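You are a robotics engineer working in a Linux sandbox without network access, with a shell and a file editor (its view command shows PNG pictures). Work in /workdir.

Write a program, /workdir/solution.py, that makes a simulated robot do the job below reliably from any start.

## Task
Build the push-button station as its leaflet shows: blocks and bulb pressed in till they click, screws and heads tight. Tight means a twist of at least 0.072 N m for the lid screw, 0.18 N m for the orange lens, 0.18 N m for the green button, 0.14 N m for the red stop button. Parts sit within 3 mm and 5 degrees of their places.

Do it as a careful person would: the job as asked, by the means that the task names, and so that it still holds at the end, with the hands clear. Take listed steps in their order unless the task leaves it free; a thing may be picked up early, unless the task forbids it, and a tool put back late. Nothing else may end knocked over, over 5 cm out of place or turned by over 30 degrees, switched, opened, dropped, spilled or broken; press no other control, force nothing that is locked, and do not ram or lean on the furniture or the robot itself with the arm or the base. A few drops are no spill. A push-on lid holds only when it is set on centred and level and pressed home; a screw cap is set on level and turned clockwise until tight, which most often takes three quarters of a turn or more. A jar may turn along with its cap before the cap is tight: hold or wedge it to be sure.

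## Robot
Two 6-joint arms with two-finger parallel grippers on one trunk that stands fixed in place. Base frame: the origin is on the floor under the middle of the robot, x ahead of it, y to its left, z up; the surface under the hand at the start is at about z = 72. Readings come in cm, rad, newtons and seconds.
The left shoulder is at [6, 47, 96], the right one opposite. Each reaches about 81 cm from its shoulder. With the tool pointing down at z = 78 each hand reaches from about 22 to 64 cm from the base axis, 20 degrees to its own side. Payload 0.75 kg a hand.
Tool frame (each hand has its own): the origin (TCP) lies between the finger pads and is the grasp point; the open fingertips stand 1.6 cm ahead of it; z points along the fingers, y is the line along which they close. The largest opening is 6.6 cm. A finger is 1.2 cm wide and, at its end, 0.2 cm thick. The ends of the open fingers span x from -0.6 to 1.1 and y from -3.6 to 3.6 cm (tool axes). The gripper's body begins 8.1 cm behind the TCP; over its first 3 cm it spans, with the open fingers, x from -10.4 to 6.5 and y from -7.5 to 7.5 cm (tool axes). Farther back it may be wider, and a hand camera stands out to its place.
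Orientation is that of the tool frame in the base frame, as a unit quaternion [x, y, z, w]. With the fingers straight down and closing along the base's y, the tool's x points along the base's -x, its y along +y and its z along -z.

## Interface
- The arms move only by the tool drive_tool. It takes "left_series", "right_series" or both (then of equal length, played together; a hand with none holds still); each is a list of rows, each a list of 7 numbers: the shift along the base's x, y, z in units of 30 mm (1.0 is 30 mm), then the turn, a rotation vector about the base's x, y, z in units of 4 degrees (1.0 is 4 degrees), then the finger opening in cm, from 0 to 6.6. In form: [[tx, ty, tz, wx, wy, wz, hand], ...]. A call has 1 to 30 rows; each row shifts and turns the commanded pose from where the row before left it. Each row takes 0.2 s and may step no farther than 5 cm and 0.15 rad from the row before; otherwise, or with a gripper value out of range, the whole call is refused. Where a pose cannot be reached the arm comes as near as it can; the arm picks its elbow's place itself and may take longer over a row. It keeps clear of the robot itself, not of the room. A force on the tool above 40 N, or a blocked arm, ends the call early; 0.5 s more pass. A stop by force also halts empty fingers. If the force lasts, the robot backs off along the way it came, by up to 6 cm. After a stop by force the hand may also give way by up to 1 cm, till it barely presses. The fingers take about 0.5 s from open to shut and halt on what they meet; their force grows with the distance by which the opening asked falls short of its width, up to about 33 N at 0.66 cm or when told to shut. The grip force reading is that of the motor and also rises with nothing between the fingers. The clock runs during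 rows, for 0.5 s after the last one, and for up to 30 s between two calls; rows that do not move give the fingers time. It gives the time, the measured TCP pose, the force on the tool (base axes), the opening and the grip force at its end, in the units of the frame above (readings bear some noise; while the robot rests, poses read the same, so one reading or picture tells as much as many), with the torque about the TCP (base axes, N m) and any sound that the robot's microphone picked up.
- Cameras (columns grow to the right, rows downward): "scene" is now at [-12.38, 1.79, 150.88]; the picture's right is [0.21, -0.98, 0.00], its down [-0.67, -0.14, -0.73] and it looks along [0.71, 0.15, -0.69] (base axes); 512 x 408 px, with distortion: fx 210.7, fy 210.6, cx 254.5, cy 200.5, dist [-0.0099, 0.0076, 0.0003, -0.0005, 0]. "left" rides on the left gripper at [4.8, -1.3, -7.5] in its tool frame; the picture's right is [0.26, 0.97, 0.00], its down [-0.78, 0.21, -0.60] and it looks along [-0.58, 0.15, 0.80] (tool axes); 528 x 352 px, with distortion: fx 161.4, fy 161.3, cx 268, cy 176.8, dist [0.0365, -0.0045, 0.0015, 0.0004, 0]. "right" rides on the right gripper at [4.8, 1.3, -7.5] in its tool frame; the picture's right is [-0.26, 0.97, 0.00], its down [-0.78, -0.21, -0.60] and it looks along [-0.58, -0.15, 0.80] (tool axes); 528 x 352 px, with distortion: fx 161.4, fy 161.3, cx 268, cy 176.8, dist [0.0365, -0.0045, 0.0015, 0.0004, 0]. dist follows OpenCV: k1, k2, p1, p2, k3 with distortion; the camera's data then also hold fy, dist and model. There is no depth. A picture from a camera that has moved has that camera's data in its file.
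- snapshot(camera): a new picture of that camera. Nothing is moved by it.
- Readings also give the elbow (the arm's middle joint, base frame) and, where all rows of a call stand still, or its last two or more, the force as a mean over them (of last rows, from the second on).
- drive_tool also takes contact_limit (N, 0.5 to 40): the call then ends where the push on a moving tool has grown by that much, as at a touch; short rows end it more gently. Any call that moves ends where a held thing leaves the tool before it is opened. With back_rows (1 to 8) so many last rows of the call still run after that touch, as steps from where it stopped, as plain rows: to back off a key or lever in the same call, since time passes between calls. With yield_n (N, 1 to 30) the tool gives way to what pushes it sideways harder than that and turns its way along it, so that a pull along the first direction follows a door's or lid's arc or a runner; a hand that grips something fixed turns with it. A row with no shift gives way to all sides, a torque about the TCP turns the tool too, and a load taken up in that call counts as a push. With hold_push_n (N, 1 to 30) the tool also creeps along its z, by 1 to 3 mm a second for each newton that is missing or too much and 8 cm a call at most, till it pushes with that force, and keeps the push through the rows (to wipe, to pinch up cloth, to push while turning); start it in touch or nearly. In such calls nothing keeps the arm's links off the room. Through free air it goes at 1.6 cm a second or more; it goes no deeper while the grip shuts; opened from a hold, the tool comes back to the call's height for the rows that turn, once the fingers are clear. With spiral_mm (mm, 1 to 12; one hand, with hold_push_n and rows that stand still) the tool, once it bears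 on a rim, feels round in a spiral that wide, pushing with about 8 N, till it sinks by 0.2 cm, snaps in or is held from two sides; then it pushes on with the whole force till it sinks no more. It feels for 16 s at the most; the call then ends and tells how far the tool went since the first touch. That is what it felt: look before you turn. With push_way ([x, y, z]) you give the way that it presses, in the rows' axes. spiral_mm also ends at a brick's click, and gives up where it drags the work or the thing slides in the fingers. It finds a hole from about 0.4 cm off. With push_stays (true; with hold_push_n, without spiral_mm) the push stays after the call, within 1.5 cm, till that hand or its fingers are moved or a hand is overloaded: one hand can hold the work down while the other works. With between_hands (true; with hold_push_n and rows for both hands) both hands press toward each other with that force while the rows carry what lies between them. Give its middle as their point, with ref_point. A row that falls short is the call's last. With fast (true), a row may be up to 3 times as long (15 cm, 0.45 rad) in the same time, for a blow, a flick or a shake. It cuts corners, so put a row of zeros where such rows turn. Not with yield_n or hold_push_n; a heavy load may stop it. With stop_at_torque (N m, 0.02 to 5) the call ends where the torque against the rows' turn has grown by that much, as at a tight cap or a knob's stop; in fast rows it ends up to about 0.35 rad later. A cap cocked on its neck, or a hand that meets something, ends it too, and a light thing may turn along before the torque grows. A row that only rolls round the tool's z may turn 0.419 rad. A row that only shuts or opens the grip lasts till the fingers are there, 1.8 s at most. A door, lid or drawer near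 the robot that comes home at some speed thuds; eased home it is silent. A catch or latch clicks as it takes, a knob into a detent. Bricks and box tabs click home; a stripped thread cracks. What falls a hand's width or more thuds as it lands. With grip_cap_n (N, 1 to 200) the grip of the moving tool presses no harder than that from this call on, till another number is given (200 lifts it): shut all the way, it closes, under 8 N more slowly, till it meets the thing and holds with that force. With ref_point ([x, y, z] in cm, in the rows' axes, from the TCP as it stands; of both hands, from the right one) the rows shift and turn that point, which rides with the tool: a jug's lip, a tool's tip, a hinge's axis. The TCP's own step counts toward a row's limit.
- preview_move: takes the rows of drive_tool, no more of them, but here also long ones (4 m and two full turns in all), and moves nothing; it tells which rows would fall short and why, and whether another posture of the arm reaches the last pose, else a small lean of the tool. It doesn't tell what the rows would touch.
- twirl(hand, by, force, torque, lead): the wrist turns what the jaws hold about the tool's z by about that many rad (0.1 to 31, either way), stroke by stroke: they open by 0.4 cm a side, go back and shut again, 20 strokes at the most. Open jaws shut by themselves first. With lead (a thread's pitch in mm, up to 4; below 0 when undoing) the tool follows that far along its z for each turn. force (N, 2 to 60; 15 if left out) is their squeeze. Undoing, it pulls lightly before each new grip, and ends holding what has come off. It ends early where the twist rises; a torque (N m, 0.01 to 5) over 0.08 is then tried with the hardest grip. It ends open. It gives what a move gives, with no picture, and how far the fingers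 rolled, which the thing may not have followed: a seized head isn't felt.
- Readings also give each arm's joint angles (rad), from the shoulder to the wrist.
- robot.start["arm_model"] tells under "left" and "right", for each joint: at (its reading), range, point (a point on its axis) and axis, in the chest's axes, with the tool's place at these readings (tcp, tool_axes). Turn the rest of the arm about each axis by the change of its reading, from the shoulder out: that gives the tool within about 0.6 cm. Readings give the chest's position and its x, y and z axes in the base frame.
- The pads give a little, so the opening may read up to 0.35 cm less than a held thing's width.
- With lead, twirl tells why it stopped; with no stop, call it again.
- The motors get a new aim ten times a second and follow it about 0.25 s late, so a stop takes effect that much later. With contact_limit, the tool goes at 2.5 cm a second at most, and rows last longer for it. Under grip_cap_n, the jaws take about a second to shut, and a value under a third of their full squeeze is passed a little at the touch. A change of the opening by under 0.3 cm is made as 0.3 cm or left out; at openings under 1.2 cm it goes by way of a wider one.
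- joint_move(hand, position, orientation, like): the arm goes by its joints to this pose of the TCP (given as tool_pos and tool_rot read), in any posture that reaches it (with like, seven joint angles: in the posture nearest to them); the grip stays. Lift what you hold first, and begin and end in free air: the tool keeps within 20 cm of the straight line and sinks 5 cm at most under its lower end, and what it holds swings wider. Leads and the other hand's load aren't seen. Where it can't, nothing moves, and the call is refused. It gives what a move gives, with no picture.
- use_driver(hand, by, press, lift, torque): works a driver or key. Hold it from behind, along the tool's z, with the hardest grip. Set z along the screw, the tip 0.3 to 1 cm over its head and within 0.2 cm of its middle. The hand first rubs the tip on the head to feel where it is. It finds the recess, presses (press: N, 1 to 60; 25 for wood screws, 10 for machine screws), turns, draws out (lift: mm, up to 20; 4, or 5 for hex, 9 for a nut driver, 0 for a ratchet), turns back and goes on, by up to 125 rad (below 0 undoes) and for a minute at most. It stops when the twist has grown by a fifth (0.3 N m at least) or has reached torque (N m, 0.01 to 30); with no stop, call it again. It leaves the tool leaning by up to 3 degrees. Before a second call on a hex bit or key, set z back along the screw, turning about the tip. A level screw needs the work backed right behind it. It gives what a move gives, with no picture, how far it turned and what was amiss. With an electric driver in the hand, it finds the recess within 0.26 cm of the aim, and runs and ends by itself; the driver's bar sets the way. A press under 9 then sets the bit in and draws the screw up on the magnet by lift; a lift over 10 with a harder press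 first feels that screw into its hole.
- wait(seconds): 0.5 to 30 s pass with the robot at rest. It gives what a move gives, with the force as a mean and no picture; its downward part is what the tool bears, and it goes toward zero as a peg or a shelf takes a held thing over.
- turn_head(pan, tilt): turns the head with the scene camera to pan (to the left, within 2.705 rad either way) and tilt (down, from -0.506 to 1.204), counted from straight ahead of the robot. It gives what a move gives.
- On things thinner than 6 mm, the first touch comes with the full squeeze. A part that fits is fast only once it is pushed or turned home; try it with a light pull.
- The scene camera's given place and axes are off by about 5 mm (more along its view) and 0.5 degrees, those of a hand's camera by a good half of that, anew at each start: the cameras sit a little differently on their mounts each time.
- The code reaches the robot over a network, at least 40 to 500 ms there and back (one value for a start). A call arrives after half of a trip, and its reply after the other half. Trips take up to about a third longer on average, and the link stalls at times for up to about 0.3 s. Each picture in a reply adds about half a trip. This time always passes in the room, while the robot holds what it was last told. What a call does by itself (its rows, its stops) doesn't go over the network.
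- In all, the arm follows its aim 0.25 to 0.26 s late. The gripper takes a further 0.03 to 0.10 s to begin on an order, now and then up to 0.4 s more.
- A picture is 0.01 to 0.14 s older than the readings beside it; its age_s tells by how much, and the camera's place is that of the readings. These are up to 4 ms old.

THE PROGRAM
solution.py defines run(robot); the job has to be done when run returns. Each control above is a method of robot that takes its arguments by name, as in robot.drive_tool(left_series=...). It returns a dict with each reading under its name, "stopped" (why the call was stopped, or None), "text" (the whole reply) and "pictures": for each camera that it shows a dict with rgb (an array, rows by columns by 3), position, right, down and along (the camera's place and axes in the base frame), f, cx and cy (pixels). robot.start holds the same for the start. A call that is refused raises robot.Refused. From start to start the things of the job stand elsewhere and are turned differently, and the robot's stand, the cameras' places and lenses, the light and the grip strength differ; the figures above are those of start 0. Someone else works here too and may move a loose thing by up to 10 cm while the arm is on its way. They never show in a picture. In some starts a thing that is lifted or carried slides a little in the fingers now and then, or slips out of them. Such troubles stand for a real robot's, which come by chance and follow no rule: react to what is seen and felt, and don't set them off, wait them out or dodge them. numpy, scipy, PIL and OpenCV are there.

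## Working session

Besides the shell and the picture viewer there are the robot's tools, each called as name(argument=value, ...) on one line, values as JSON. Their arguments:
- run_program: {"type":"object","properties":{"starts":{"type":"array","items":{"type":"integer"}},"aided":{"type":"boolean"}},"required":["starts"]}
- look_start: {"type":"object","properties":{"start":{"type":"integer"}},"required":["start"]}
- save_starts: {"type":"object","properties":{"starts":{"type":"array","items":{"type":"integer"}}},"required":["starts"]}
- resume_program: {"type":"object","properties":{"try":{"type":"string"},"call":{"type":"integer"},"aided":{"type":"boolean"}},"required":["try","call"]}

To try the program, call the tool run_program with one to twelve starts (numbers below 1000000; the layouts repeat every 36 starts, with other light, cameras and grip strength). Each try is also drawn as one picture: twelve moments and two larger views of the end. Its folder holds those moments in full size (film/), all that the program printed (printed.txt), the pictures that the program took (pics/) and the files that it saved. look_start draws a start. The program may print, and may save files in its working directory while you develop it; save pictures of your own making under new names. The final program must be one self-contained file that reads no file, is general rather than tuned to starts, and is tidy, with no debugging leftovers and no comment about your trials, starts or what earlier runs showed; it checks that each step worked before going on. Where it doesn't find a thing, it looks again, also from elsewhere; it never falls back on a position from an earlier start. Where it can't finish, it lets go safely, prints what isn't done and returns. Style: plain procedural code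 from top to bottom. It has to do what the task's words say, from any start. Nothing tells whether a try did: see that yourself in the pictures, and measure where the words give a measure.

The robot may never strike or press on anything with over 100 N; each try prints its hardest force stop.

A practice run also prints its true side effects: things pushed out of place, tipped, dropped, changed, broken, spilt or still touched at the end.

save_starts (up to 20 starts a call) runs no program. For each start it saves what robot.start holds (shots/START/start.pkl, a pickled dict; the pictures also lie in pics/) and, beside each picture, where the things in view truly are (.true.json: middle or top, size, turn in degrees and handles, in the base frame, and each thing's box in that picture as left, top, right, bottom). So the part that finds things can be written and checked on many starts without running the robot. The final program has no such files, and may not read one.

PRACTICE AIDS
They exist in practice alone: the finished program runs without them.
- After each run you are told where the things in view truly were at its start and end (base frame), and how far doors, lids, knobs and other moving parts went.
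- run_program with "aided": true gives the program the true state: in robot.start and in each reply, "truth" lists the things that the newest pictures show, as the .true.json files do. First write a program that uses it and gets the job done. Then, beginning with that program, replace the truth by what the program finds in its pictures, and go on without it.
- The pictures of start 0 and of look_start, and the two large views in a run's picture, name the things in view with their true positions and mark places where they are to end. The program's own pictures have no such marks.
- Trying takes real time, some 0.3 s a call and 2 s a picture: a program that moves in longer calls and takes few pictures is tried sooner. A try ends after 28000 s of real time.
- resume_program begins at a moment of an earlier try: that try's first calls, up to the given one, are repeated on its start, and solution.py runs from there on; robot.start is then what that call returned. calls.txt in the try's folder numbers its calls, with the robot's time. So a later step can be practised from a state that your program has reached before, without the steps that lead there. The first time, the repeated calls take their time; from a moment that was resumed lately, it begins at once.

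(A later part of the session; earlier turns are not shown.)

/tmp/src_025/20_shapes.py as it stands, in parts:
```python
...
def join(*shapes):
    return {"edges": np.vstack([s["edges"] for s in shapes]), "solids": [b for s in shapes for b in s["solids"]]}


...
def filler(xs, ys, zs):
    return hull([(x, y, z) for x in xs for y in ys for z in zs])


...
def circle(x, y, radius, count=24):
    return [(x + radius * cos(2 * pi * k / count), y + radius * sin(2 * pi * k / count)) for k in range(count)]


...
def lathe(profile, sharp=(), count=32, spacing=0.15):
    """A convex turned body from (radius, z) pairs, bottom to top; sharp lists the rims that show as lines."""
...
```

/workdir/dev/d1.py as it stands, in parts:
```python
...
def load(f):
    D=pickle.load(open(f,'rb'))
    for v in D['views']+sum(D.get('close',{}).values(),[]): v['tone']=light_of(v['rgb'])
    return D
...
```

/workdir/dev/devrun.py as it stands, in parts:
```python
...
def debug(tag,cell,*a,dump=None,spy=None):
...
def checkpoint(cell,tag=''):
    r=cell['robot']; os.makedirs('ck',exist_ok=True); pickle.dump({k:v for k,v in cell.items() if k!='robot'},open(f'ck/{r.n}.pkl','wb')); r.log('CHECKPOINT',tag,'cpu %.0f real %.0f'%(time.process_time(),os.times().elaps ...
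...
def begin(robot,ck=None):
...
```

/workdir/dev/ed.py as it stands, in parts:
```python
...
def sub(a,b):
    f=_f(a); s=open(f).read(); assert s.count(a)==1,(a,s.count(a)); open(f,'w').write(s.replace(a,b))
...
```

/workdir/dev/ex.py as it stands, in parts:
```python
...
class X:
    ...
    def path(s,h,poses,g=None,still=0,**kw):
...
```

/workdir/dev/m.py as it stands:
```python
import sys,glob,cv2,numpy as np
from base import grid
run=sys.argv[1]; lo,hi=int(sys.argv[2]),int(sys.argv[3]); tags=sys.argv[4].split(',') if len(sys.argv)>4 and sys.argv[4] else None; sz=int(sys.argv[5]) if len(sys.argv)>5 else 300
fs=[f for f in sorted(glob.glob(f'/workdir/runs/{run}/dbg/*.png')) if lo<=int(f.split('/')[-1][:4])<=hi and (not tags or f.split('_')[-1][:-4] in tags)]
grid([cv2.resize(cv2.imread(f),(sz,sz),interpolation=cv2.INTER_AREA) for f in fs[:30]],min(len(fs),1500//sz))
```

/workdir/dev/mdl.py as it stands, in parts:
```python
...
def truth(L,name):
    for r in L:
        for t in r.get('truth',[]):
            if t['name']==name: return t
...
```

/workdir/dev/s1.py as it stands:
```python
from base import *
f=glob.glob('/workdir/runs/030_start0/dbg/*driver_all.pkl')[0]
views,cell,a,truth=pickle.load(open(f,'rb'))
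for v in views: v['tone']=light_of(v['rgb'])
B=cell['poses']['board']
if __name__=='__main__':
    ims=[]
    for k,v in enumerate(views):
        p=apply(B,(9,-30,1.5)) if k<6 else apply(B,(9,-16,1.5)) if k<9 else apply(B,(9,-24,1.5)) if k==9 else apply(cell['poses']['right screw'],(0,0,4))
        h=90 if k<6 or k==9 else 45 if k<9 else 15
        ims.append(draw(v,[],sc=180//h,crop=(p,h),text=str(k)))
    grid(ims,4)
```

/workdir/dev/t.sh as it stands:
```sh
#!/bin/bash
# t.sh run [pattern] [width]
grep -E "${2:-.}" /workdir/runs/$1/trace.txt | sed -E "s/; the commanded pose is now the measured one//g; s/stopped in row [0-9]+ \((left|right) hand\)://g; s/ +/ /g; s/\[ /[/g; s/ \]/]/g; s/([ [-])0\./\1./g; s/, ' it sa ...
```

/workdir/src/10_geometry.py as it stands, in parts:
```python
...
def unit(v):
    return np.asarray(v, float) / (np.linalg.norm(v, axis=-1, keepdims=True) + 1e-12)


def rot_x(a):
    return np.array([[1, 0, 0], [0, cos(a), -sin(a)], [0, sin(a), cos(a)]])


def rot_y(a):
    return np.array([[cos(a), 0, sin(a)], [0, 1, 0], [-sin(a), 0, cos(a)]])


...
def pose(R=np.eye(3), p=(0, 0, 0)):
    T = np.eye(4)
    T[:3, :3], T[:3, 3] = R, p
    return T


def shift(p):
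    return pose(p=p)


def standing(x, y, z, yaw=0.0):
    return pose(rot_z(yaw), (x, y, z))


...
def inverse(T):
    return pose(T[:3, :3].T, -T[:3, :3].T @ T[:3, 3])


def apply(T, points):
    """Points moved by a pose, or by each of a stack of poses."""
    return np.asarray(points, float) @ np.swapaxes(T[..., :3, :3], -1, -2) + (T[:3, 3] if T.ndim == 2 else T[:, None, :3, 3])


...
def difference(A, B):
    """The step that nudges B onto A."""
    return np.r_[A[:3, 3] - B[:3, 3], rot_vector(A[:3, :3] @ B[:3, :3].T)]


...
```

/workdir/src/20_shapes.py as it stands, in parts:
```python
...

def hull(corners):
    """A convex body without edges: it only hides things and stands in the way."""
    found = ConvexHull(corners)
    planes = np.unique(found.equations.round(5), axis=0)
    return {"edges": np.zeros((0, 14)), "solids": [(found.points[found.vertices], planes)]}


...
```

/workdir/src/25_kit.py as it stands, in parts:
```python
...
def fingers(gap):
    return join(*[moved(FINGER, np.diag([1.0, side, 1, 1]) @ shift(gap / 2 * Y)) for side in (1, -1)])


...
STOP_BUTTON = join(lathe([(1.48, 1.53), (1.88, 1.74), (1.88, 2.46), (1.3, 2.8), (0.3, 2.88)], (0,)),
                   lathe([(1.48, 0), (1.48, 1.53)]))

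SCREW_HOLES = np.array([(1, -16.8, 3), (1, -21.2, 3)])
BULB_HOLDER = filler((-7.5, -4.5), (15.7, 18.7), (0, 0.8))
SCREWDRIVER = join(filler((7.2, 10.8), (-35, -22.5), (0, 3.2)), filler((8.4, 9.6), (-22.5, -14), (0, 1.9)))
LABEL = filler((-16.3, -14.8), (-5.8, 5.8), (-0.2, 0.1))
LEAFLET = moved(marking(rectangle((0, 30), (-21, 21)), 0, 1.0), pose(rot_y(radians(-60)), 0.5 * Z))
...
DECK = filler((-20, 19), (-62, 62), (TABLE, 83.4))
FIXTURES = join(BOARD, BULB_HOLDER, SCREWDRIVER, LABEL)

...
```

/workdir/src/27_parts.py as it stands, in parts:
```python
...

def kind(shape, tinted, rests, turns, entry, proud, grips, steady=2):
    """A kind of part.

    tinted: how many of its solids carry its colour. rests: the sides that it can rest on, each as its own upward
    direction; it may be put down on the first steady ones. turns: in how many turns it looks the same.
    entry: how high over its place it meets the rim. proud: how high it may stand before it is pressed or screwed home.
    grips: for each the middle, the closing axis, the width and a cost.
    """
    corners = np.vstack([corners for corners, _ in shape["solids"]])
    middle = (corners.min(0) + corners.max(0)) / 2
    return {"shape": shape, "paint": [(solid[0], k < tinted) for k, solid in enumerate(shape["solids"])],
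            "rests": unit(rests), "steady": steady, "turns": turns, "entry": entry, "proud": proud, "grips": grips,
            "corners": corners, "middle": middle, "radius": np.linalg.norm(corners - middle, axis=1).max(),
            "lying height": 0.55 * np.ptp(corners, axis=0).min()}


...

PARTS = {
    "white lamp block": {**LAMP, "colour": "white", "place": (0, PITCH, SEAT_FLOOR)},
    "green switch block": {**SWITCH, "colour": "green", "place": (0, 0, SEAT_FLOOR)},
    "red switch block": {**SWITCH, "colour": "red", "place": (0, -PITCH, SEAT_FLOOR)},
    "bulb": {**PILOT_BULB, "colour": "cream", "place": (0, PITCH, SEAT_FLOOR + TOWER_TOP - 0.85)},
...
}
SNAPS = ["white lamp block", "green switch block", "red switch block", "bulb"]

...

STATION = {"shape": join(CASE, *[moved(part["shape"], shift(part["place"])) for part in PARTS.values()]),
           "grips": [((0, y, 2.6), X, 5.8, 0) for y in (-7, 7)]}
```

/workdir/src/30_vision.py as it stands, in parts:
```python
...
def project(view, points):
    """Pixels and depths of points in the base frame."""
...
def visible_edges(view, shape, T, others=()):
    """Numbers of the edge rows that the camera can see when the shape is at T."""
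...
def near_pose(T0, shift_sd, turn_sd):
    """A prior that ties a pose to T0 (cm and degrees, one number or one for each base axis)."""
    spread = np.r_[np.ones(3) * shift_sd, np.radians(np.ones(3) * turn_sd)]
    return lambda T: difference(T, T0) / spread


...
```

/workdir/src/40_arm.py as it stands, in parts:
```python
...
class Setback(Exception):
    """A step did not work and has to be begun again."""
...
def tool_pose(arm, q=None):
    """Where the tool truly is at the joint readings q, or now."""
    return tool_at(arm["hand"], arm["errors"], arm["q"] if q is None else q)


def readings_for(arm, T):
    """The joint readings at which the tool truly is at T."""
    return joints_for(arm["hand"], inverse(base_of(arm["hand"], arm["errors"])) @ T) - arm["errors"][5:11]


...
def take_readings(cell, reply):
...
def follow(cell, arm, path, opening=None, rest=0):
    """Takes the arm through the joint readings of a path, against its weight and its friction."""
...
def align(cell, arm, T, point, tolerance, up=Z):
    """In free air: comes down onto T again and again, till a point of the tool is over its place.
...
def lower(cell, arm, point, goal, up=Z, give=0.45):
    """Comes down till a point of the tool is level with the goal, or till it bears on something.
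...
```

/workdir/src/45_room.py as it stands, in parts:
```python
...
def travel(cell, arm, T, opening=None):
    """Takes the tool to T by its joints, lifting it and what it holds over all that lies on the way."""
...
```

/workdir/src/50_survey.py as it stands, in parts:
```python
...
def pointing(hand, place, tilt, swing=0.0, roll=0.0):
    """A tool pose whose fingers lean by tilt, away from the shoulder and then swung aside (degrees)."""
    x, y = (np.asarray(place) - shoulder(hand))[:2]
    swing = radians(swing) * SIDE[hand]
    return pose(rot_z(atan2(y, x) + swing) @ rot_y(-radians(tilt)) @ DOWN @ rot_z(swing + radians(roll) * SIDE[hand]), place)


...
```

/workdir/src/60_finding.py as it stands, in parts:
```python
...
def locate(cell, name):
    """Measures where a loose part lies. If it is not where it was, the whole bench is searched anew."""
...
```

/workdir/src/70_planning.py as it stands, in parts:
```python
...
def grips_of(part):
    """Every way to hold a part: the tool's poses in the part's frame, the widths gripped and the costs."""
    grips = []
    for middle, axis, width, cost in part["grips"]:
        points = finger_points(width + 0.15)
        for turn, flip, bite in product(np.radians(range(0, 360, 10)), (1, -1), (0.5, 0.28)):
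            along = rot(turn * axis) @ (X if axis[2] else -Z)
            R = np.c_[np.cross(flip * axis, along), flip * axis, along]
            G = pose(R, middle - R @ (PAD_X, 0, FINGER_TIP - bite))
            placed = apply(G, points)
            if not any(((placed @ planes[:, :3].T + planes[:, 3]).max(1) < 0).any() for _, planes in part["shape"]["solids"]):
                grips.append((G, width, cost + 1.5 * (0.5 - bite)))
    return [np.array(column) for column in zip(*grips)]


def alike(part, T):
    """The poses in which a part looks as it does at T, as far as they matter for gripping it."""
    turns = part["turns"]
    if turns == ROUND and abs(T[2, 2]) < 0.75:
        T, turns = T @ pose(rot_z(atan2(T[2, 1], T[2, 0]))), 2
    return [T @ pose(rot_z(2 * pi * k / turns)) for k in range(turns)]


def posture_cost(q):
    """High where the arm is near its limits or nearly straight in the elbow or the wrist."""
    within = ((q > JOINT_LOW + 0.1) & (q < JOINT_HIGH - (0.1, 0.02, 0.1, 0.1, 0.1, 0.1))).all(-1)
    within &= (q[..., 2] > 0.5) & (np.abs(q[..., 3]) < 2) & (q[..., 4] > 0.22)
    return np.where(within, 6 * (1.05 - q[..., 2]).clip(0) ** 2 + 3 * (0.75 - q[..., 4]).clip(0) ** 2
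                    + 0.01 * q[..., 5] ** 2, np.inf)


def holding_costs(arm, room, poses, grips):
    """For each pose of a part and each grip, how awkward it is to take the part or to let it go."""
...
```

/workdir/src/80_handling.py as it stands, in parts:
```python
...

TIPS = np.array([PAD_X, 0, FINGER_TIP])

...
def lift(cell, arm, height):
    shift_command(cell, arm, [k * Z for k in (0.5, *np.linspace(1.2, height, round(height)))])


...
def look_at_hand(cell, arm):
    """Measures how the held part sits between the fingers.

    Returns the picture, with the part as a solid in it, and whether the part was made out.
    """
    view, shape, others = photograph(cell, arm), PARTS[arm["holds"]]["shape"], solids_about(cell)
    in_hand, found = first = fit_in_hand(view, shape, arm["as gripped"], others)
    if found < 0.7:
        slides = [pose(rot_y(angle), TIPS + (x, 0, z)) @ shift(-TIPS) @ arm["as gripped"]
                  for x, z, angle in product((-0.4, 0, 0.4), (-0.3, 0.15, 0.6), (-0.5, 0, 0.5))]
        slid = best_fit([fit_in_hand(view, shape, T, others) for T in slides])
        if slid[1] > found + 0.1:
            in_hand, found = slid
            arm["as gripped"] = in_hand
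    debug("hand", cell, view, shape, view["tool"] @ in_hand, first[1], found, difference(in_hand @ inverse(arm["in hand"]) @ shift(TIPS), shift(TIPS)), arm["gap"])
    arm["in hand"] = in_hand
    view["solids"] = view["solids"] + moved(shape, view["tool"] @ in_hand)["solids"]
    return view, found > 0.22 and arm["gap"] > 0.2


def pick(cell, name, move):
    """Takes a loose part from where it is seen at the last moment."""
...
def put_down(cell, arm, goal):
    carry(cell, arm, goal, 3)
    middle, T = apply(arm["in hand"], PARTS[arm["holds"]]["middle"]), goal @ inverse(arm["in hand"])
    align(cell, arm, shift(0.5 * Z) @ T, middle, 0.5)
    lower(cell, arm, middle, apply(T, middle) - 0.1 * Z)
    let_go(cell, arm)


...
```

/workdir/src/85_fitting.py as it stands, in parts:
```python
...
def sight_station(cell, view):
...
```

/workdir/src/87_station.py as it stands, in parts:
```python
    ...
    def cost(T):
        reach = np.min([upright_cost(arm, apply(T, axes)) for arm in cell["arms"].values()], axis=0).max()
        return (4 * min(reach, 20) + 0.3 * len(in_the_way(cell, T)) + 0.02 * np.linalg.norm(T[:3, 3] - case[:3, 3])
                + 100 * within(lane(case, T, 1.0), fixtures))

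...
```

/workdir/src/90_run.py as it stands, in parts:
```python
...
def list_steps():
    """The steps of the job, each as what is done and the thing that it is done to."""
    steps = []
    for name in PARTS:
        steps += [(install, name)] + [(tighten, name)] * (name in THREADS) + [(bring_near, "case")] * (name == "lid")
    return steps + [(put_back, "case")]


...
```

View /workdir/v/a.png

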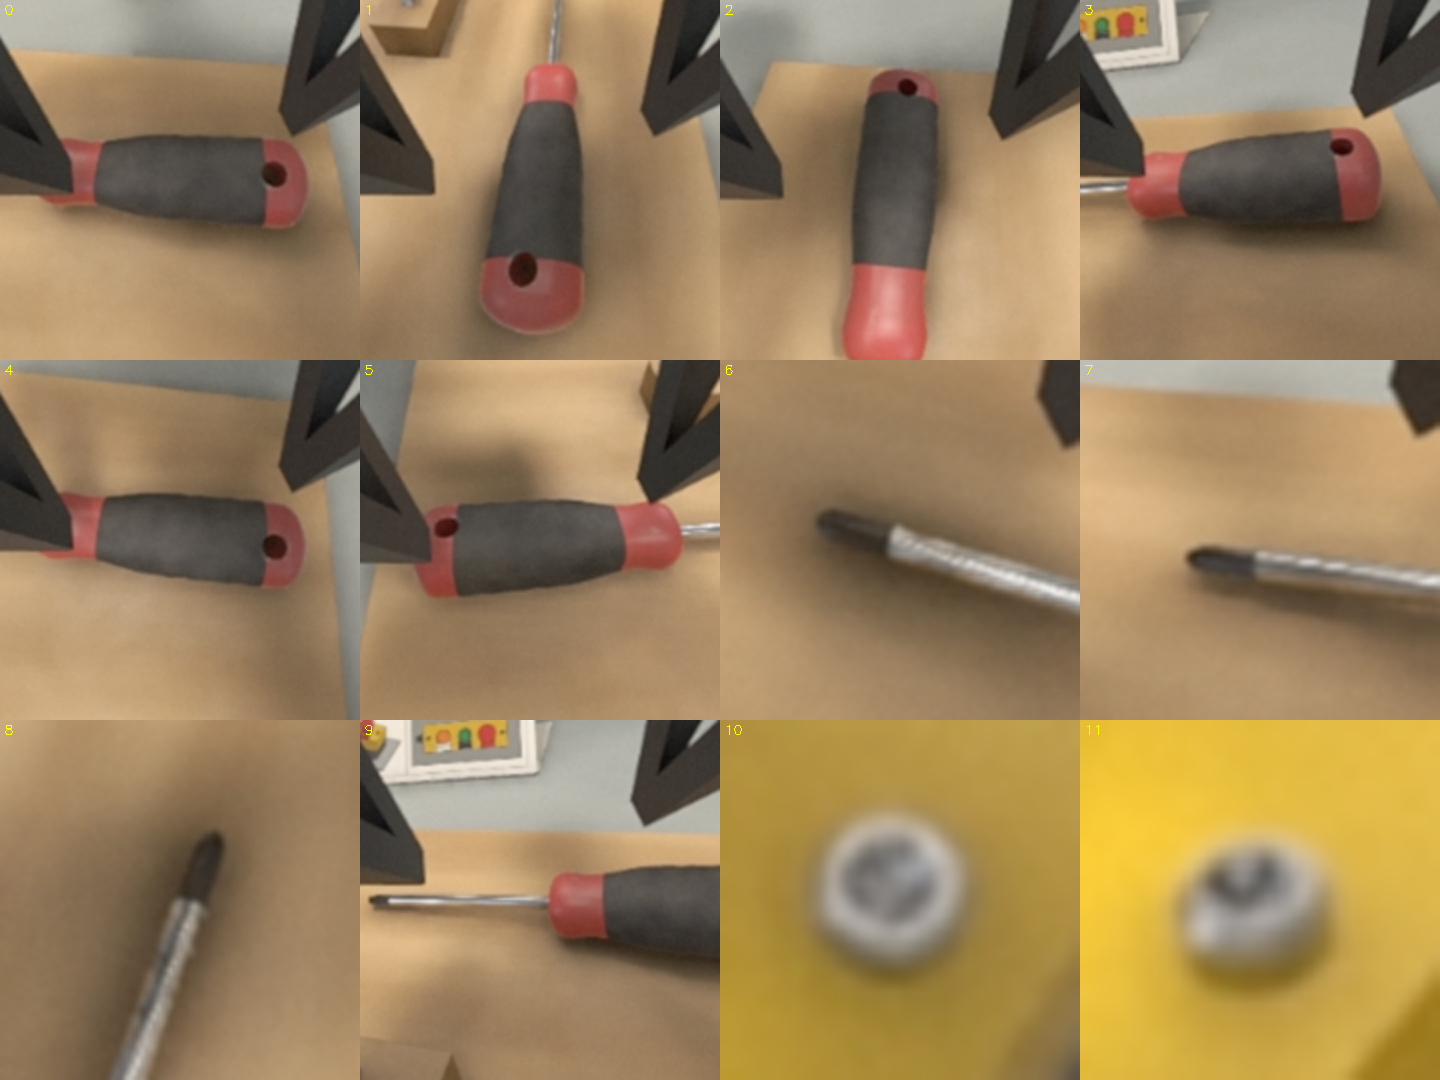

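```bash
cd /workdir/dev && cat > s2.py <<'E'
from s1 import *
ims=[]
for k in (0,3,4,5,6,7,9):
    v=views[k]; eye=v['camera'][:3,3]; o=apply(B,(9,-14.3,1.5)); ax=-B[:3,1]
    n=unit(np.cross(ax,eye-o)); S=60
    zs,rs=np.meshgrid(np.arange(-1,22,1/S),np.arange(-2.2,2.2,1/S) if k in(0,3,5,9) else np.arange(-.7,.7,1/S))
    if k==4: continue
    px=project(v,o+zs[...,None]*ax+rs[...,None]*n)[0]
    im=cv2.remap(v['rgb'][...,::-1].copy(),px.astype(np.float32),None,cv2.INTER_CUBIC); im=np.uint8(255*(im/255)**.7)
    for z in range(0,22):
        for r in np.arange(-2,2.1,.5): cv2.circle(im,(int((z+1)*S),int((r-rs.min())*S)),1,(255,255,0),-1)
        cv2.putText(im,str(z),(int((z+1)*S)-6,12),0,.4,(0,255,255))
    ims.append(im)
cv2.imwrite('/workdir/v/a.png',np.vstack(ims))
E
python s2.py; cd ..; python - <<'E'
import json,glob
seen={}
for f in glob.glob('shots/*/*/*.true.json')+glob.glob('shots/*/*.true.json'):
    s=int(f.split('/')[1]); d=json.load(open(f)); d=d if isinstance(d,list) else d.get('things',d)
    for t in d: seen.setdefault(s,{})[t['name']]=t
for s in sorted(seen):
    b=seen[s]['button kit board']['centre']; t=seen[s].get('red screwdriver')
    print(s,b[:2],t and ([round(t['centre'][i]-b[i],1) for i in (0,1)],t['yaw'],t['size']),[ [round(seen[s][n]['centre'][i]-b[i]) for i in (0,1)] for n in ('orange lens','green button','red stop button') if n in seen[s]])
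E
```

```text
0 [46.3, 0.0] None [[-14, -31], [-16, -13], [-14, -22]]
1 [41.3, -5.0] ([9.0, -24.5], 90.0, [20.4, 3.4, 3.1]) [[-8, -12], [-16, -30], [-12, -18]]
2 [41.3, 5.0] ([9.0, -24.5], 90.0, [20.4, 3.4, 3.1]) [[-14, -26], [-4, -42], [-13, -17]]
3 [46.3, 5.0] ([9.0, -24.5], 90.0, [20.4, 3.4, 3.1]) [[-13, -26], [-17, -12], [-16, -19]]
4 [46.3, 0.0] ([9.0, -24.5], 90.0, [20.4, 3.4, 3.1]) [[-15, -8], [-16, -31], [-16, -14]]
5 [46.3, -5.0] ([9.0, -24.5], 90.0, [20.4, 3.4, 3.1]) [[-2, -45], [-11, -15], [-13, -35]]
6 [46.3, 0.0] ([9.0, -24.5], 90.0, [20.4, 3.4, 3.1]) [[-6, -15], [-15, -27], [-14, -18]]
7 [41.3, 5.0] ([9.0, -24.5], 90.0, [20.4, 3.4, 3.1]) [[-3, -38], [-11, -35], [-15, -23]]
8 [41.3, 5.0] ([9.0, -24.5], 90.0, [20.4, 3.4, 3.1]) [[-11, -24], [-7, -14], [-14, -30]]
9 [41.3, 5.0] ([9.0, -24.5], 90.0, [20.4, 3.4, 3.1]) [[-15, -15], [-15, -24], [-8, -17]]
10 [41.3, -5.0] ([9.0, -24.5], 90.0, [20.4, 3.4, 3.1]) [[-14, -8], [-16, -34], [-8, -13]]
11 [46.3, 0.0] None [[0, -39], [-13, -21], [-16, 1]]
12 [51.3, -5.0] ([9.0, -24.5], 90.0, [20.4, 3.4, 3.1]) [[-14, -31], [-15, -19], [-16, -11]]
13 [46.3, 5.0] ([9.0, -24.5], 90.0, [20.4, 3.4, 3.1]) [[-13, -26], [-9, -15], [-12, -36]]
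14 [46.3, -5.0] ([9.0, -24.5], 90.0, [20.4, 3.4, 3.1]) [[-11, -32], [1, -36], [-14, -18]]
15 [46.3, 5.0] ([9.0, -24.5], 90.0, [20.4, 3.4, 3.1]) [[-14, -11], [-6, -11], [-14, -24]]
16 [41.3, 0.0] ([9.0, -24.5], 90.0, [20.4, 3.4, 3.1]) [[-16, -8], [-10, -38], [-14, -19]]
17 [41.3, -5.0] ([9.0, -24.5], 90.0, [20.4, 3.4, 3.1]) [[-14, -34], [-16, -14], [-14, -27]]
18 [41.3, -5.0] ([9.0, -24.5], 90.0, [20.4, 3.4, 3.1]) [[-15, -12], [-13, -18], [-5, -14]]
19 [46.3, -5.0] ([9.0, -24.5], 90.0, [20.4, 3.4, 3.1]) [[-13, -18], [-14, -38], [-15, -12]]
20 [41.3, 0.0] ([9.0, -24.5], 90.0, [20.4, 3.4, 3.1]) [[-8, -15], [-16, -15], [-15, 9]]
21 [41.3, -5.0] ([9.0, -24.5], 90.0, [20.4, 3.4, 3.1]) [[-16, -29], [-17, -18], [-9, -14]]
22 [46.3, 0.0] ([9.0, -24.5], 90.0, [20.4, 3.4, 3.1]) [[-13, -36], [-12, -23], [-15, -10]]
23 [41.3, 0.0] ([9.0, -24.5], 90.0, [20.4, 3.4, 3.1]) [[-2, -37], [-16, -35], [-15, 3]]
24 [41.3, -5.0] ([9.0, -24.5], 90.0, [20.4, 3.4, 3.1]) [[-8, -42], [-13, -32], [-14, 6]]
25 [46.3, 0.0] ([9.0, -24.5], 90.0, [20.4, 3.4, 3.1]) [[-15, -27], [-10, -38], [-14, -20]]
26 [41.3, 5.0] ([9.0, -24.5], 90.0, [20.4, 3.4, 3.1]) [[-10, -36], [-13, -23], [-11, -16]]
27 [41.3, -5.0] ([9.0, -24.5], 90.0, [20.4, 3.4, 3.1]) [[-15, 9], [-16, -35], [-15, -27]]
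28 [46.3, 0.0] ([9.0, -24.5], 90.0, [20.4, 3.4, 3.1]) [[-16, 0], [-5, -11], [-15, -11]]
29 [41.3, -5.0] ([9.0, -24.5], 90.0, [20.4, 3.4, 3.1]) [[-13, -31], [-5, -38], [-10, -18]]
30 [41.3, -5.0] ([9.0, -24.5], 90.0, [20.4, 3.4, 3.1]) [[-16, -32], [-8, -37], [-16, 10]]
31 [41.3, -5.0] ([9.0, -24.5], 90.0, [20.4, 3.4, 3.1]) [[-15, -23], [-15, -30], [-15, -18]]
32 [41.3, 5.0] ([9.0, -24.5], 90.0, [20.4, 3.4, 3.1]) [[-16, -29], [-2, -42], [-14, -22]]
33 [41.3, -5.0] ([9.0, -24.5], 90.0, [20.4, 3.4, 3.1]) [[-14, 0], [-15, -8], [-11, -16]]
34 [46.3, 10.0] ([9.0, -24.5], 90.0, [20.4, 3.4, 3.1]) [[-8, -14], [-14, -17], [-15, -33]]
35 [41.3, 0.0] ([9.0, -24.5], 90.0, [20.4, 3.4, 3.1]) [[-14, -15], [-3, -38], [-13, -34]]
36 [46.3, 0.0] ([9.0, -24.5], 90.0, [20.4, 3.4, 3.1]) [[-14, -31], [-16, -13], [-14, -22]]
37 [41.3, -5.0] ([9.0, -24.5], 90.0, [20.4, 3.4, 3.1]) [[-8, -12], [-16, -30], [-12, -18]]
38 [41.3, 5.0] ([9.0, -24.5], 90.0, [20.4, 3.4, 3.1]) [[-14, -26], [-4, -42], [-13, -17]]
39 [46.3, 5.0] ([9.0, -24.5], 90.0, [20.4, 3.4, 3.1]) [[-13, -26], [-17, -12], [-16, -19]]
```

View /workdir/v/a.png

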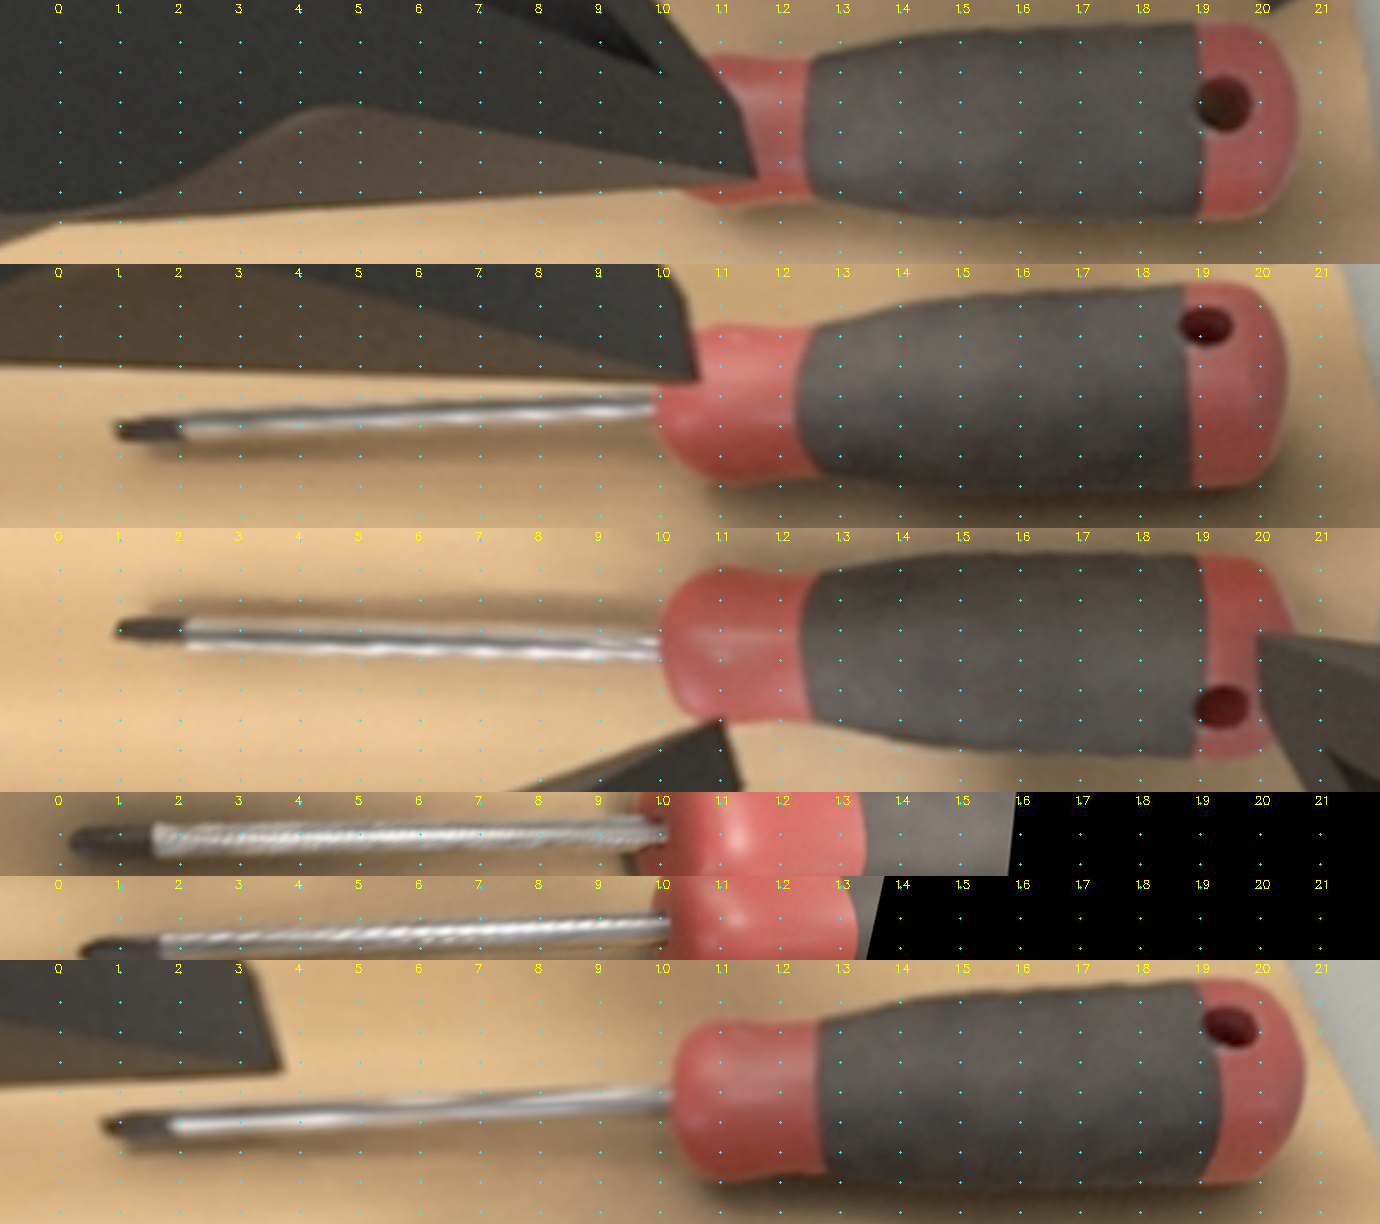

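```bash
cd /workdir/dev && cat > s3.py <<'E'
from s1 import *
D=join(lathe([(0.65, 10.2), (1.08, 10.5), (1.28, 11.0), (1.25, 12.6)], (3,), 24, 0.3),
       lathe([(1.65, 18.9), (1.6, 19.65), (1.2, 20.2), (0.5, 20.4)], (0,), 24, 0.3),
       lathe([(1.25, 12.6), (1.55, 14.3), (1.62, 15.5), (1.65, 18.9)], (), 24, 0.5),
       lathe([(0.05, 0), (0.2, 0.35), (0.21, 1.4)], (), 12), lathe([(0.24, 1.4), (0.24, 10.2)], (), 12, 0.4))
T=B@pose(rot_x(radians(87)),(9,-14.3,0.7))
T,f,l=fit(views[:10],D,T,near_pose(T,.5,3),(8,4,2,2)); print(f,l,inverse(B)@T,len(D['edges']))
ims=[]
for k in (0,3,5,6,7,8,9):
    v=views[k]; eye=v['camera'][:3,3]; o=T[:3,3]; ax=T[:3,2]
    n=unit(np.cross(ax,eye-o)); S=60
    zs,rs=np.meshgrid(np.arange(-1,22,1/S),np.arange(-2,2,1/S) if k in(0,3,5,9) else np.arange(-.7,.7,1/S))
    px=project(v,o+zs[...,None]*ax+rs[...,None]*n)[0]
    im=cv2.remap(v['rgb'][...,::-1].copy(),px.astype(np.float32),None,cv2.INTER_CUBIC); im=np.uint8(255*(im/255)**.7)
    P=apply(T,D['edges'][visible_edges(v,D,T),:3]); m=np.cross(ax,n); P=eye+(P-eye)*(((o-eye)@m)/((P-eye)@m))[:,None]
    for p in P: cv2.circle(im,(int(((p-o)@ax+1)*S),int(((p-o)@n-rs.min())*S)),1,(255,255,0),-1)
    ims.append(im)
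cv2.imwrite('/workdir/v/a.png',np.vstack(ims))
E
python s3.py
```

```text
0.49223972955384376 5183.130049074607 [[  1.      0.005  -0.002   9.175]
 [ -0.002   0.059  -0.998 -14.309]
 [ -0.005   0.998   0.059   0.547]
 [  0.      0.      0.      1.   ]] 1404
```

View /workdir/v/a.png

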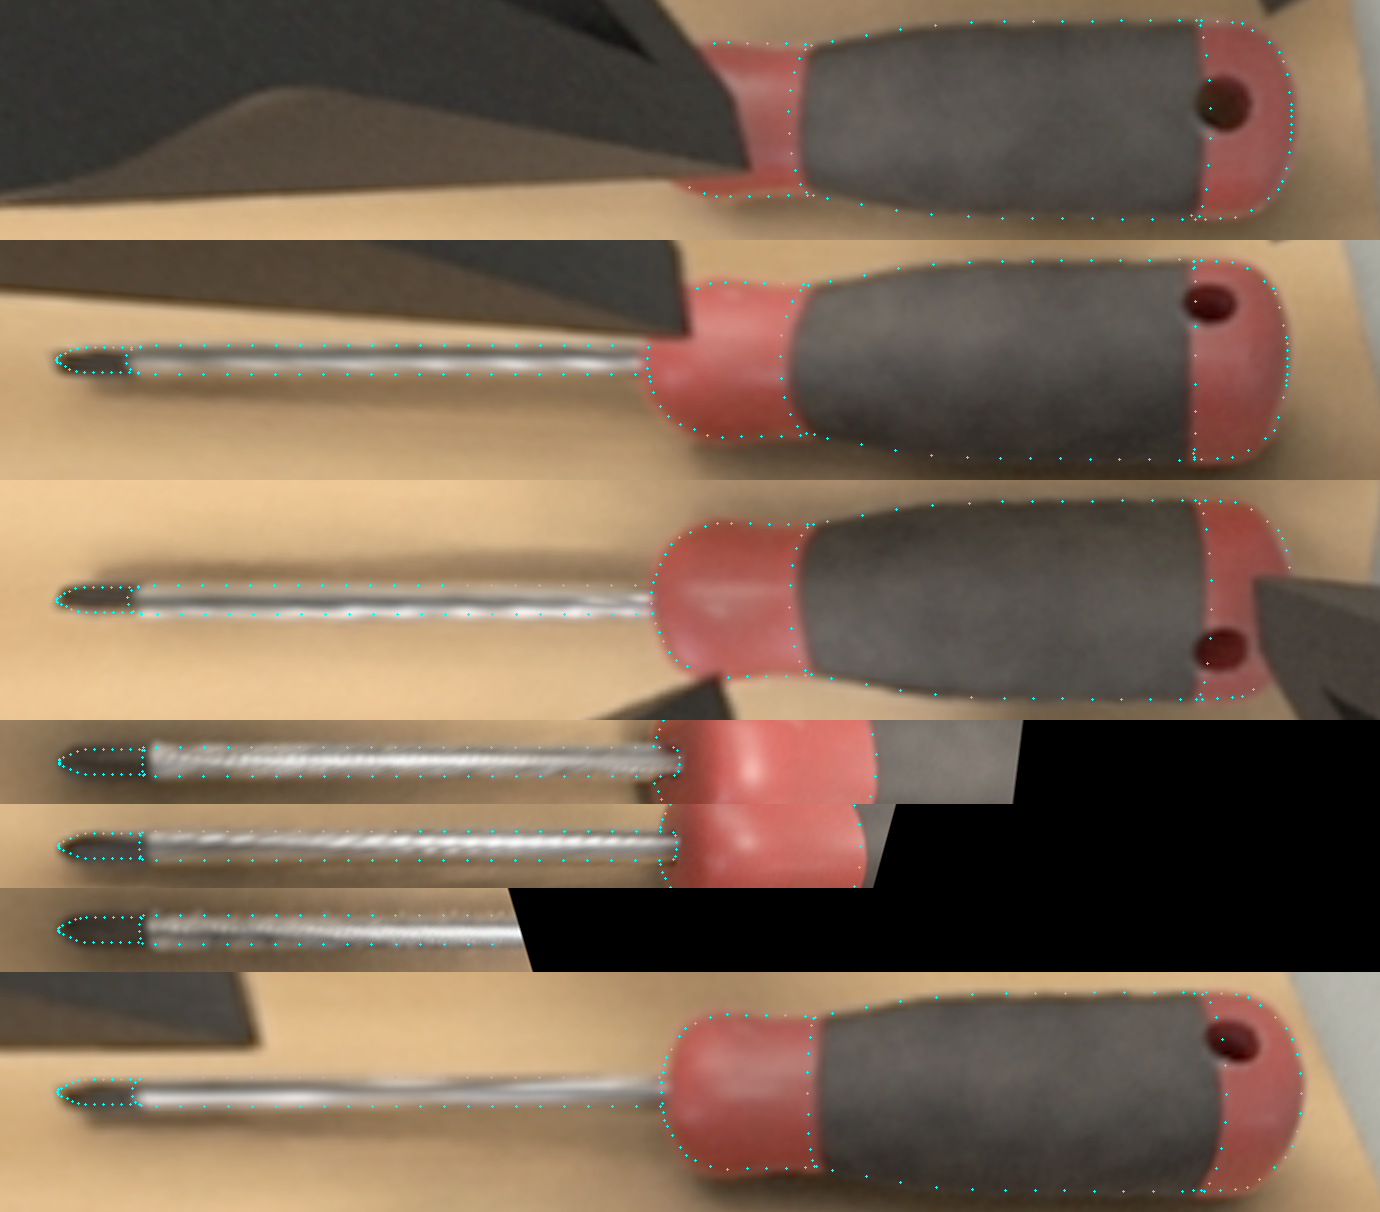

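```bash
cd /workdir && cp -r src /tmp/src_030 && cat dev/ed.py && cd dev && python - <<'E'
from ed import *
sub('''SCREWDRIVER = join(filler((7.2, 10.8), (-35, -22.5), (0, 3.2)), filler((8.4, 9.6), (-22.5, -14), (0, 1.9)))
''','')
sub('FIXTURES = join(BOARD, BULB_HOLDER, SCREWDRIVER, LABEL)','FIXTURES = join(BOARD, BULB_HOLDER, LABEL)')
sub('''                   lathe([(1.48, 0), (1.48, 1.53)]))
''','''                   lathe([(1.48, 0), (1.48, 1.53)]))
SCREWDRIVER = join(lathe([(0.68, 10.2), (1.12, 10.5), (1.32, 11.0), (1.26, 12.72)], (3,), 24, 0.3),
                   lathe([(1.65, 18.9), (1.6, 19.65), (1.2, 20.2), (0.5, 20.4)], (0,), 24, 0.3),
                   lathe([(1.26, 12.72), (1.55, 14.3), (1.62, 15.5), (1.65, 18.9)], (), 24, 0.5),
                   lathe([(0.05, 0), (0.2, 0.35), (0.21, 1.45)], (), 12), lathe([(0.25, 1.45), (0.25, 10.2)], (), 12, 0.4))
''')
sub('''def kind(shape, tinted, rests, turns, entry, proud, grips, steady=2):''','''def kind(shape, tinted, rests, turns, entry, proud, grips, steady=2, bites=(0.5, 0.28)):''')
sub('''    grips: for each the middle, the closing axis, the width and a cost.
''','''    grips: for each the middle, the closing axis, the width and a cost. bites: how far the fingertips reach past that middle.
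''')
sub('''"lying height": 0.55''','''"bites": bites, "lying height": 0.55''')
sub('''(1, -1), (0.5, 0.28)):''','''(1, -1), part["bites"]):''')
sub('''cost + 1.5 * (0.5 - bite)''','''cost + 1.5 * (part["bites"][0] - bite)''')
sub('''
PARTS = {
    "white lamp''','''
KIT = {
    "white lamp''')
sub('''SNAPS = [''','''DRIVER = kind(SCREWDRIVER, 2, [X + 0.059 * Z], ROUND, 0.3, 0, [((0, 0, 15.8), Y, 3.25, 0)], bites=(1.2,))
PARTS = {**KIT, "screwdriver": {**DRIVER, "colour": "red"}}
SNAPS = [''')
sub('''for part in PARTS.values()]),
           "grips"''','''for part in KIT.values()]),
           "bites": (0.5, 0.28), "grips"''')
sub('''    for name in PARTS:
        steps +=''','''    for name in KIT:
        steps +=''')
sub('''def hull(corners):''','''def detail(shape, point, radius):
    """A shape with only those of its edges that lie near a point."""
    return {**shape, "edges": shape["edges"][np.linalg.norm(shape["edges"][:, :3] - point, axis=1) < radius]}


def hull(corners):''')
E
cat > ../src/88_driver.py <<'E'
# ---------------------------------------------------------------- the screwdriver

def slant_of(in_hand):
    """The angle between the fingers and the line to the point of the screwdriver."""
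    return atan2(in_hand[0, 3], in_hand[2, 3])


def swing_driver(cell, arm, slant, tolerance):
    """Stands the screwdriver on its point and swings the hand round the handle, till it sits at a slant in the fingers."""
    for _ in range(5):
        turn, point = slant_of(arm["in hand"]) - slant, arm["in hand"][:3, 3]
        debug("slant", cell, turn, arm["in hand"][:3, 2:].T, arm["gap"])
        if abs(turn) < tolerance:
            return
        swings = np.array([shift(PADS) @ pose(rot_y(angle)) @ shift(-PADS) for angle in np.linspace(0, turn, int(abs(turn) / 0.05) + 3)])
        arcs = np.array([standing(*spot, yaw) @ inverse(arm["in hand"]) @ swings
                         for spot in free_spots(cell, relief(cell), 2) for yaw in np.radians(range(0, 360, 15))])
        arc = arcs[posture_cost(readings_for(arm, arcs)).sum(1).argmin()]
        travel(cell, arm, shift(4 * Z) @ arc[0])
        align(cell, arm, shift(Z) @ arc[0], point, 0.3)
        lower(cell, arm, point, apply(arc[0], point) - Z)
        start = tool_pose(arm)
        stand = apply(start, point)
        follow(cell, arm, readings_for(arm, shift(-0.7 * Z) @ start @ swings))
        debug("swung", cell, stand, arm["force"], difference(tool_pose(arm), start @ swings[-1]))
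        swung = slant_of(inverse(tool_pose(arm)) @ shift(stand)) - slant_of(arm["in hand"])
        arm["as gripped"] = arm["in hand"] = shift(PADS) @ pose(rot_y(swung)) @ shift(-PADS) @ arm["in hand"]
        lift(cell, arm, 4)
        look_at_hand(cell, arm)
    raise Setback("the screwdriver did not turn in the fingers")


def take_driver(cell):
    """Picks the screwdriver up at a slant, with the fingers toward its point."""
    name, grips = "screwdriver", grips_of(DRIVER)
    locate(cell, name)
    poses, arm = np.array(alike(DRIVER, cell["poses"][name])), cell["arms"]["right"]
    slants = np.array([slant_of(inverse(G)) for G in grips[0]])
    costs = holding_costs(arm, relief(cell, [name]), poses, grips) + np.where(slants > 0, slants, np.inf)
    if not np.isfinite(costs.min()):
        raise Setback("the screwdriver is out of reach")
    start, best = np.unravel_index(costs.argmin(), costs.shape)
    debug("drivergrip", cell, costs.min(), slants[best])
    cell["driver's rest"] = poses[start], slants[best]
    pick(cell, name, {"arm": arm, "from": poses[start], "grip": grips[0][best], "width": grips[1][best]})
    return arm


def put_driver_back(cell, arm):
    rest, slant = cell["driver's rest"]
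    swing_driver(cell, arm, slant, 0.08)
    put_down(cell, arm, rest)
E
sed -i 's/^TIPS = np.array(\[PAD_X, 0, FINGER_TIP\])/TIPS, PADS = np.array([PAD_X, 0, FINGER_TIP]), np.array([PAD_X, 0, 0.4])/' ../src/80_handling.py
cat > ../solution.py <<'E'
import sys; sys.path.insert(0,'/workdir/dev')
from devrun import *
def yaw(cell,name):
    r=cell['robot']; r.snapshot(camera='right'); spot=cell['poses'][name][:3,3]
    return [(t['centre'][2],t['yaw']-r.truth['station case']['yaw']) for t in r.last['truth'] if np.linalg.norm((t['centre']-spot)[:2])<2.5 and t['name'][-4:]==name[-4:]],r.truth['red screwdriver']['tilt'],r.truth['red screwdriver']['centre']
def run(robot):
    cell=begin(robot); name='right screw'; r=cell['robot']
    cell['poses']['screwdriver']=cell['poses']['board']@pose(rot_x(radians(87)),(9,-14.3,0.6))
    arm=take_driver(cell)
    swing_driver(cell,arm,0,0.015)
    checkpoint(cell,'in line')
    head=PARTS[name]['place']+3.98*Z
    for h in (3,1.5,.6):
        spot=apply(cell['poses']['case'],head+h*Z)
        T=pointing('right',spot,0)@shift(-arm['in hand'][:3,3])
        if h==3: travel(cell,arm,T)
        else: align(cell,arm,T,arm['in hand'][:3,3],.07)
        sight_station(cell,look_at_hand(cell,arm)[0])
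    print(yaw(cell,name))
    checkpoint(cell,'over')
    rep=r.use_driver(hand='right',by=6,press=10,lift=4,torque=0.13); take_readings(cell,rep)
    print(rep['stopped'],yaw(cell,name))
E
```

```text
import re,glob
def _f(a):
    fs=[f for f in sorted(glob.glob('/workdir/src/*.py')) if a in open(f).read()]; assert len(fs)==1,(a,fs); return fs[0]
def sub(a,b):
    f=_f(a); s=open(f).read(); assert s.count(a)==1,(a,s.count(a)); open(f,'w').write(s.replace(a,b))
def fn(name,new):
    f=_f('\ndef '+name+'('); s=open(f).read(); i=s.index('\ndef '+name+'(')+1; j=i+re.search(r'\n\n\n(?=\S)|\Z',s[i:]).start()
    open(f,'w').write((s[:i]+new.strip('\n')+s[j:] if new else s[:i]+s[j:].lstrip('\n')).rstrip('\n')+'\n')
```

resume_program(try="026_start0", call=439, aided=true)

```text
start 0: the program crashed; ended at 879 s after 66 calls; force stops 0; side effects: pb driver is still touched; picture: runs/031_start0/film.png
truly, at the start (base frame, cm): station lid middle [38.8, 0.0, 74.8], turned -90.0 degrees; white legend plate middle [56.5, 42.4, 72.4], turned -24.0 degrees; black legend plate middle [36.6, 15.8, 73.3], turned 177.0 degrees; red legend plate middle [47.6, 30.5, 73.3], turned -90.0 degrees; white lamp block middle [35.3, 26.2, 73.8], turned 158.0 degrees; green switch block middle [61.7, 2.7, 73.8], turned -10.0 degrees; red switch block middle [65.0, 23.9, 72.9], turned 177.0 degrees; pilot bulb middle [39.7, 10.9, 73.5], turned -71.0 degrees; lid screw middle [47.3, -16.8, 74.9], turned -90.0 degrees; lid screw middle [47.3, -21.2, 74.9], turned -90.0 degrees; orange lens middle [32.5, -30.6, 74.2], turned 160.0 degrees; green button middle [30.2, -12.9, 73.8], turned -150.0 degrees; red stop button middle [32.1, -21.5, 74.3], turned -164.0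 degrees; button kit board middle [46.3, 0.0, 73.6], turned -90.0 degrees; station case middle [50.3, 0.0, 74.8], turned -90.0 degrees
truly, at the end (base frame, cm): station lid middle [38.2, -2.5, 78.3], turned -92.0 degrees; white legend plate middle [56.5, 42.4, 72.4], turned -24.0 degrees; black legend plate middle [36.6, 15.8, 73.3], turned 177.0 degrees; red legend plate middle [47.6, 30.5, 73.3], turned -90.0 degrees; white lamp block middle [35.2, 26.2, 73.8], turned 163.0 degrees; green switch block middle [61.7, 2.7, 73.8], turned -13.0 degrees; red switch block middle [65.0, 23.9, 72.9], turned 177.0 degrees; lid screw middle [38.0, -10.2, 77.7], turned -79.0 degrees; lid screw middle [47.3, -21.2, 74.9], turned -90.0 degrees; orange lens middle [32.5, -30.6, 74.2], turned 159.0 degrees; green button middle [30.2, -12.9, 73.8], turned -150.0 degrees; red stop button middle [32.1, -21.5, 74.3], turned -164.0 degrees; red screwdriver middle [46.3, -31.4, 85.3], turned -165.0 degrees; station case middle [38.3, -2.4, 74.8], turned -92.0 degrees; button kit board middle [46.3, 0.0, 73.6], turned -90.0 degrees
Traceback (most recent call last):
  File "solution.py", line 10, in run
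    swing_driver(cell,arm,0,0.015)
    ~~~~~~~~~~~~^^^^^^^^^^^^^^^^^^
  File "/workdir/src/88_driver.py", line 30, in swing_driver
    raise Setback("the screwdriver did not turn in the fingers")
base.Setback: the screwdriver did not turn in the fingers
```

```bash
cd /workdir && dev/t.sh 031_start0 . 600; cd dev; python m.py 031_start0 0 2000 "" 300
```

```text
[439 775s] RESUMED (0.0, '/workdir/runs/026_start0/ck/439.pkl', 439)
[445 787s] inspect screwdriver .425 [55.272 -24.337 74.025]
[445 787s] drivergrip 1.046 .866
[448 798s] hover .752 [-.022 -.041 -.029 -.006 .006 -.002]
[455 807s] grip 3.21 3.25 [.046 .044 -.102 .002 .001 .007]
[457 808s] hand .6 .6 [-.002 -.048 .13 -.016 -.014 -.001] 3.21
[457 808s] slant .851 [[-.755 -.009 -.655]
 [12.296 .081 10.777]] 3.21
[464 823s] swung [47.423 -31.084 72.839] [-3.2 -1.1 -.3] [.071 .025 -.78 .001 -.003 .002]
[466 824s] hand .16 .571 [.749 -.031 -.356 .033 .615 -.019] 3.18
[466 824s] slant .66 [[-.605 .027 -.796]
 [9.974 -.491 12.864]] 3.18
[474 840s] swung [47.747 -30.559 72.884] [-1.9 1.8 4.7] [.182 .72 -.01 .012 -.019 .002]
[476 841s] hand .561 .561 [.211 .029 -.072 .004 -.006 .039] 3.12
[476 841s] slant .11 [[-.069 .029 -.997]
 [1.769 -.475 16.045]] 3.12
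[484 853s] swung [47.427 -30.798 72.94] [-1.1 .5 6.] [.601 .242 -.022 .008 -.028 .]
[486 855s] hand .563 .563 [.023 -.021 -.015 .006 .014 .028] 3.1
[486 855s] slant .088 [[-.046 .033 -.998]
 [1.417 -.551 16.057]] 3.1
[493 864s] swung [47.671 -30.862 72.941] [-.8 -.2 6.1] [.652 .306 -.044 .009 -.03 -.005]
[495 865s] hand .572 .572 [.019 -.007 -.03 .008 .009 -.004] 3.1
[495 865s] slant .087 [[-.045 .041 -.998]
 [1.404 -.672 16.023]] 3.1
[503 877s] swung [47.497 -30.948 72.958] [-.9 .4 5.6] [.525 .178 -.014 .01 -.027 -.]
[505 878s] hand .566 .566 [.021 -.001 -.021 -.001 .02 .006] 3.1
```

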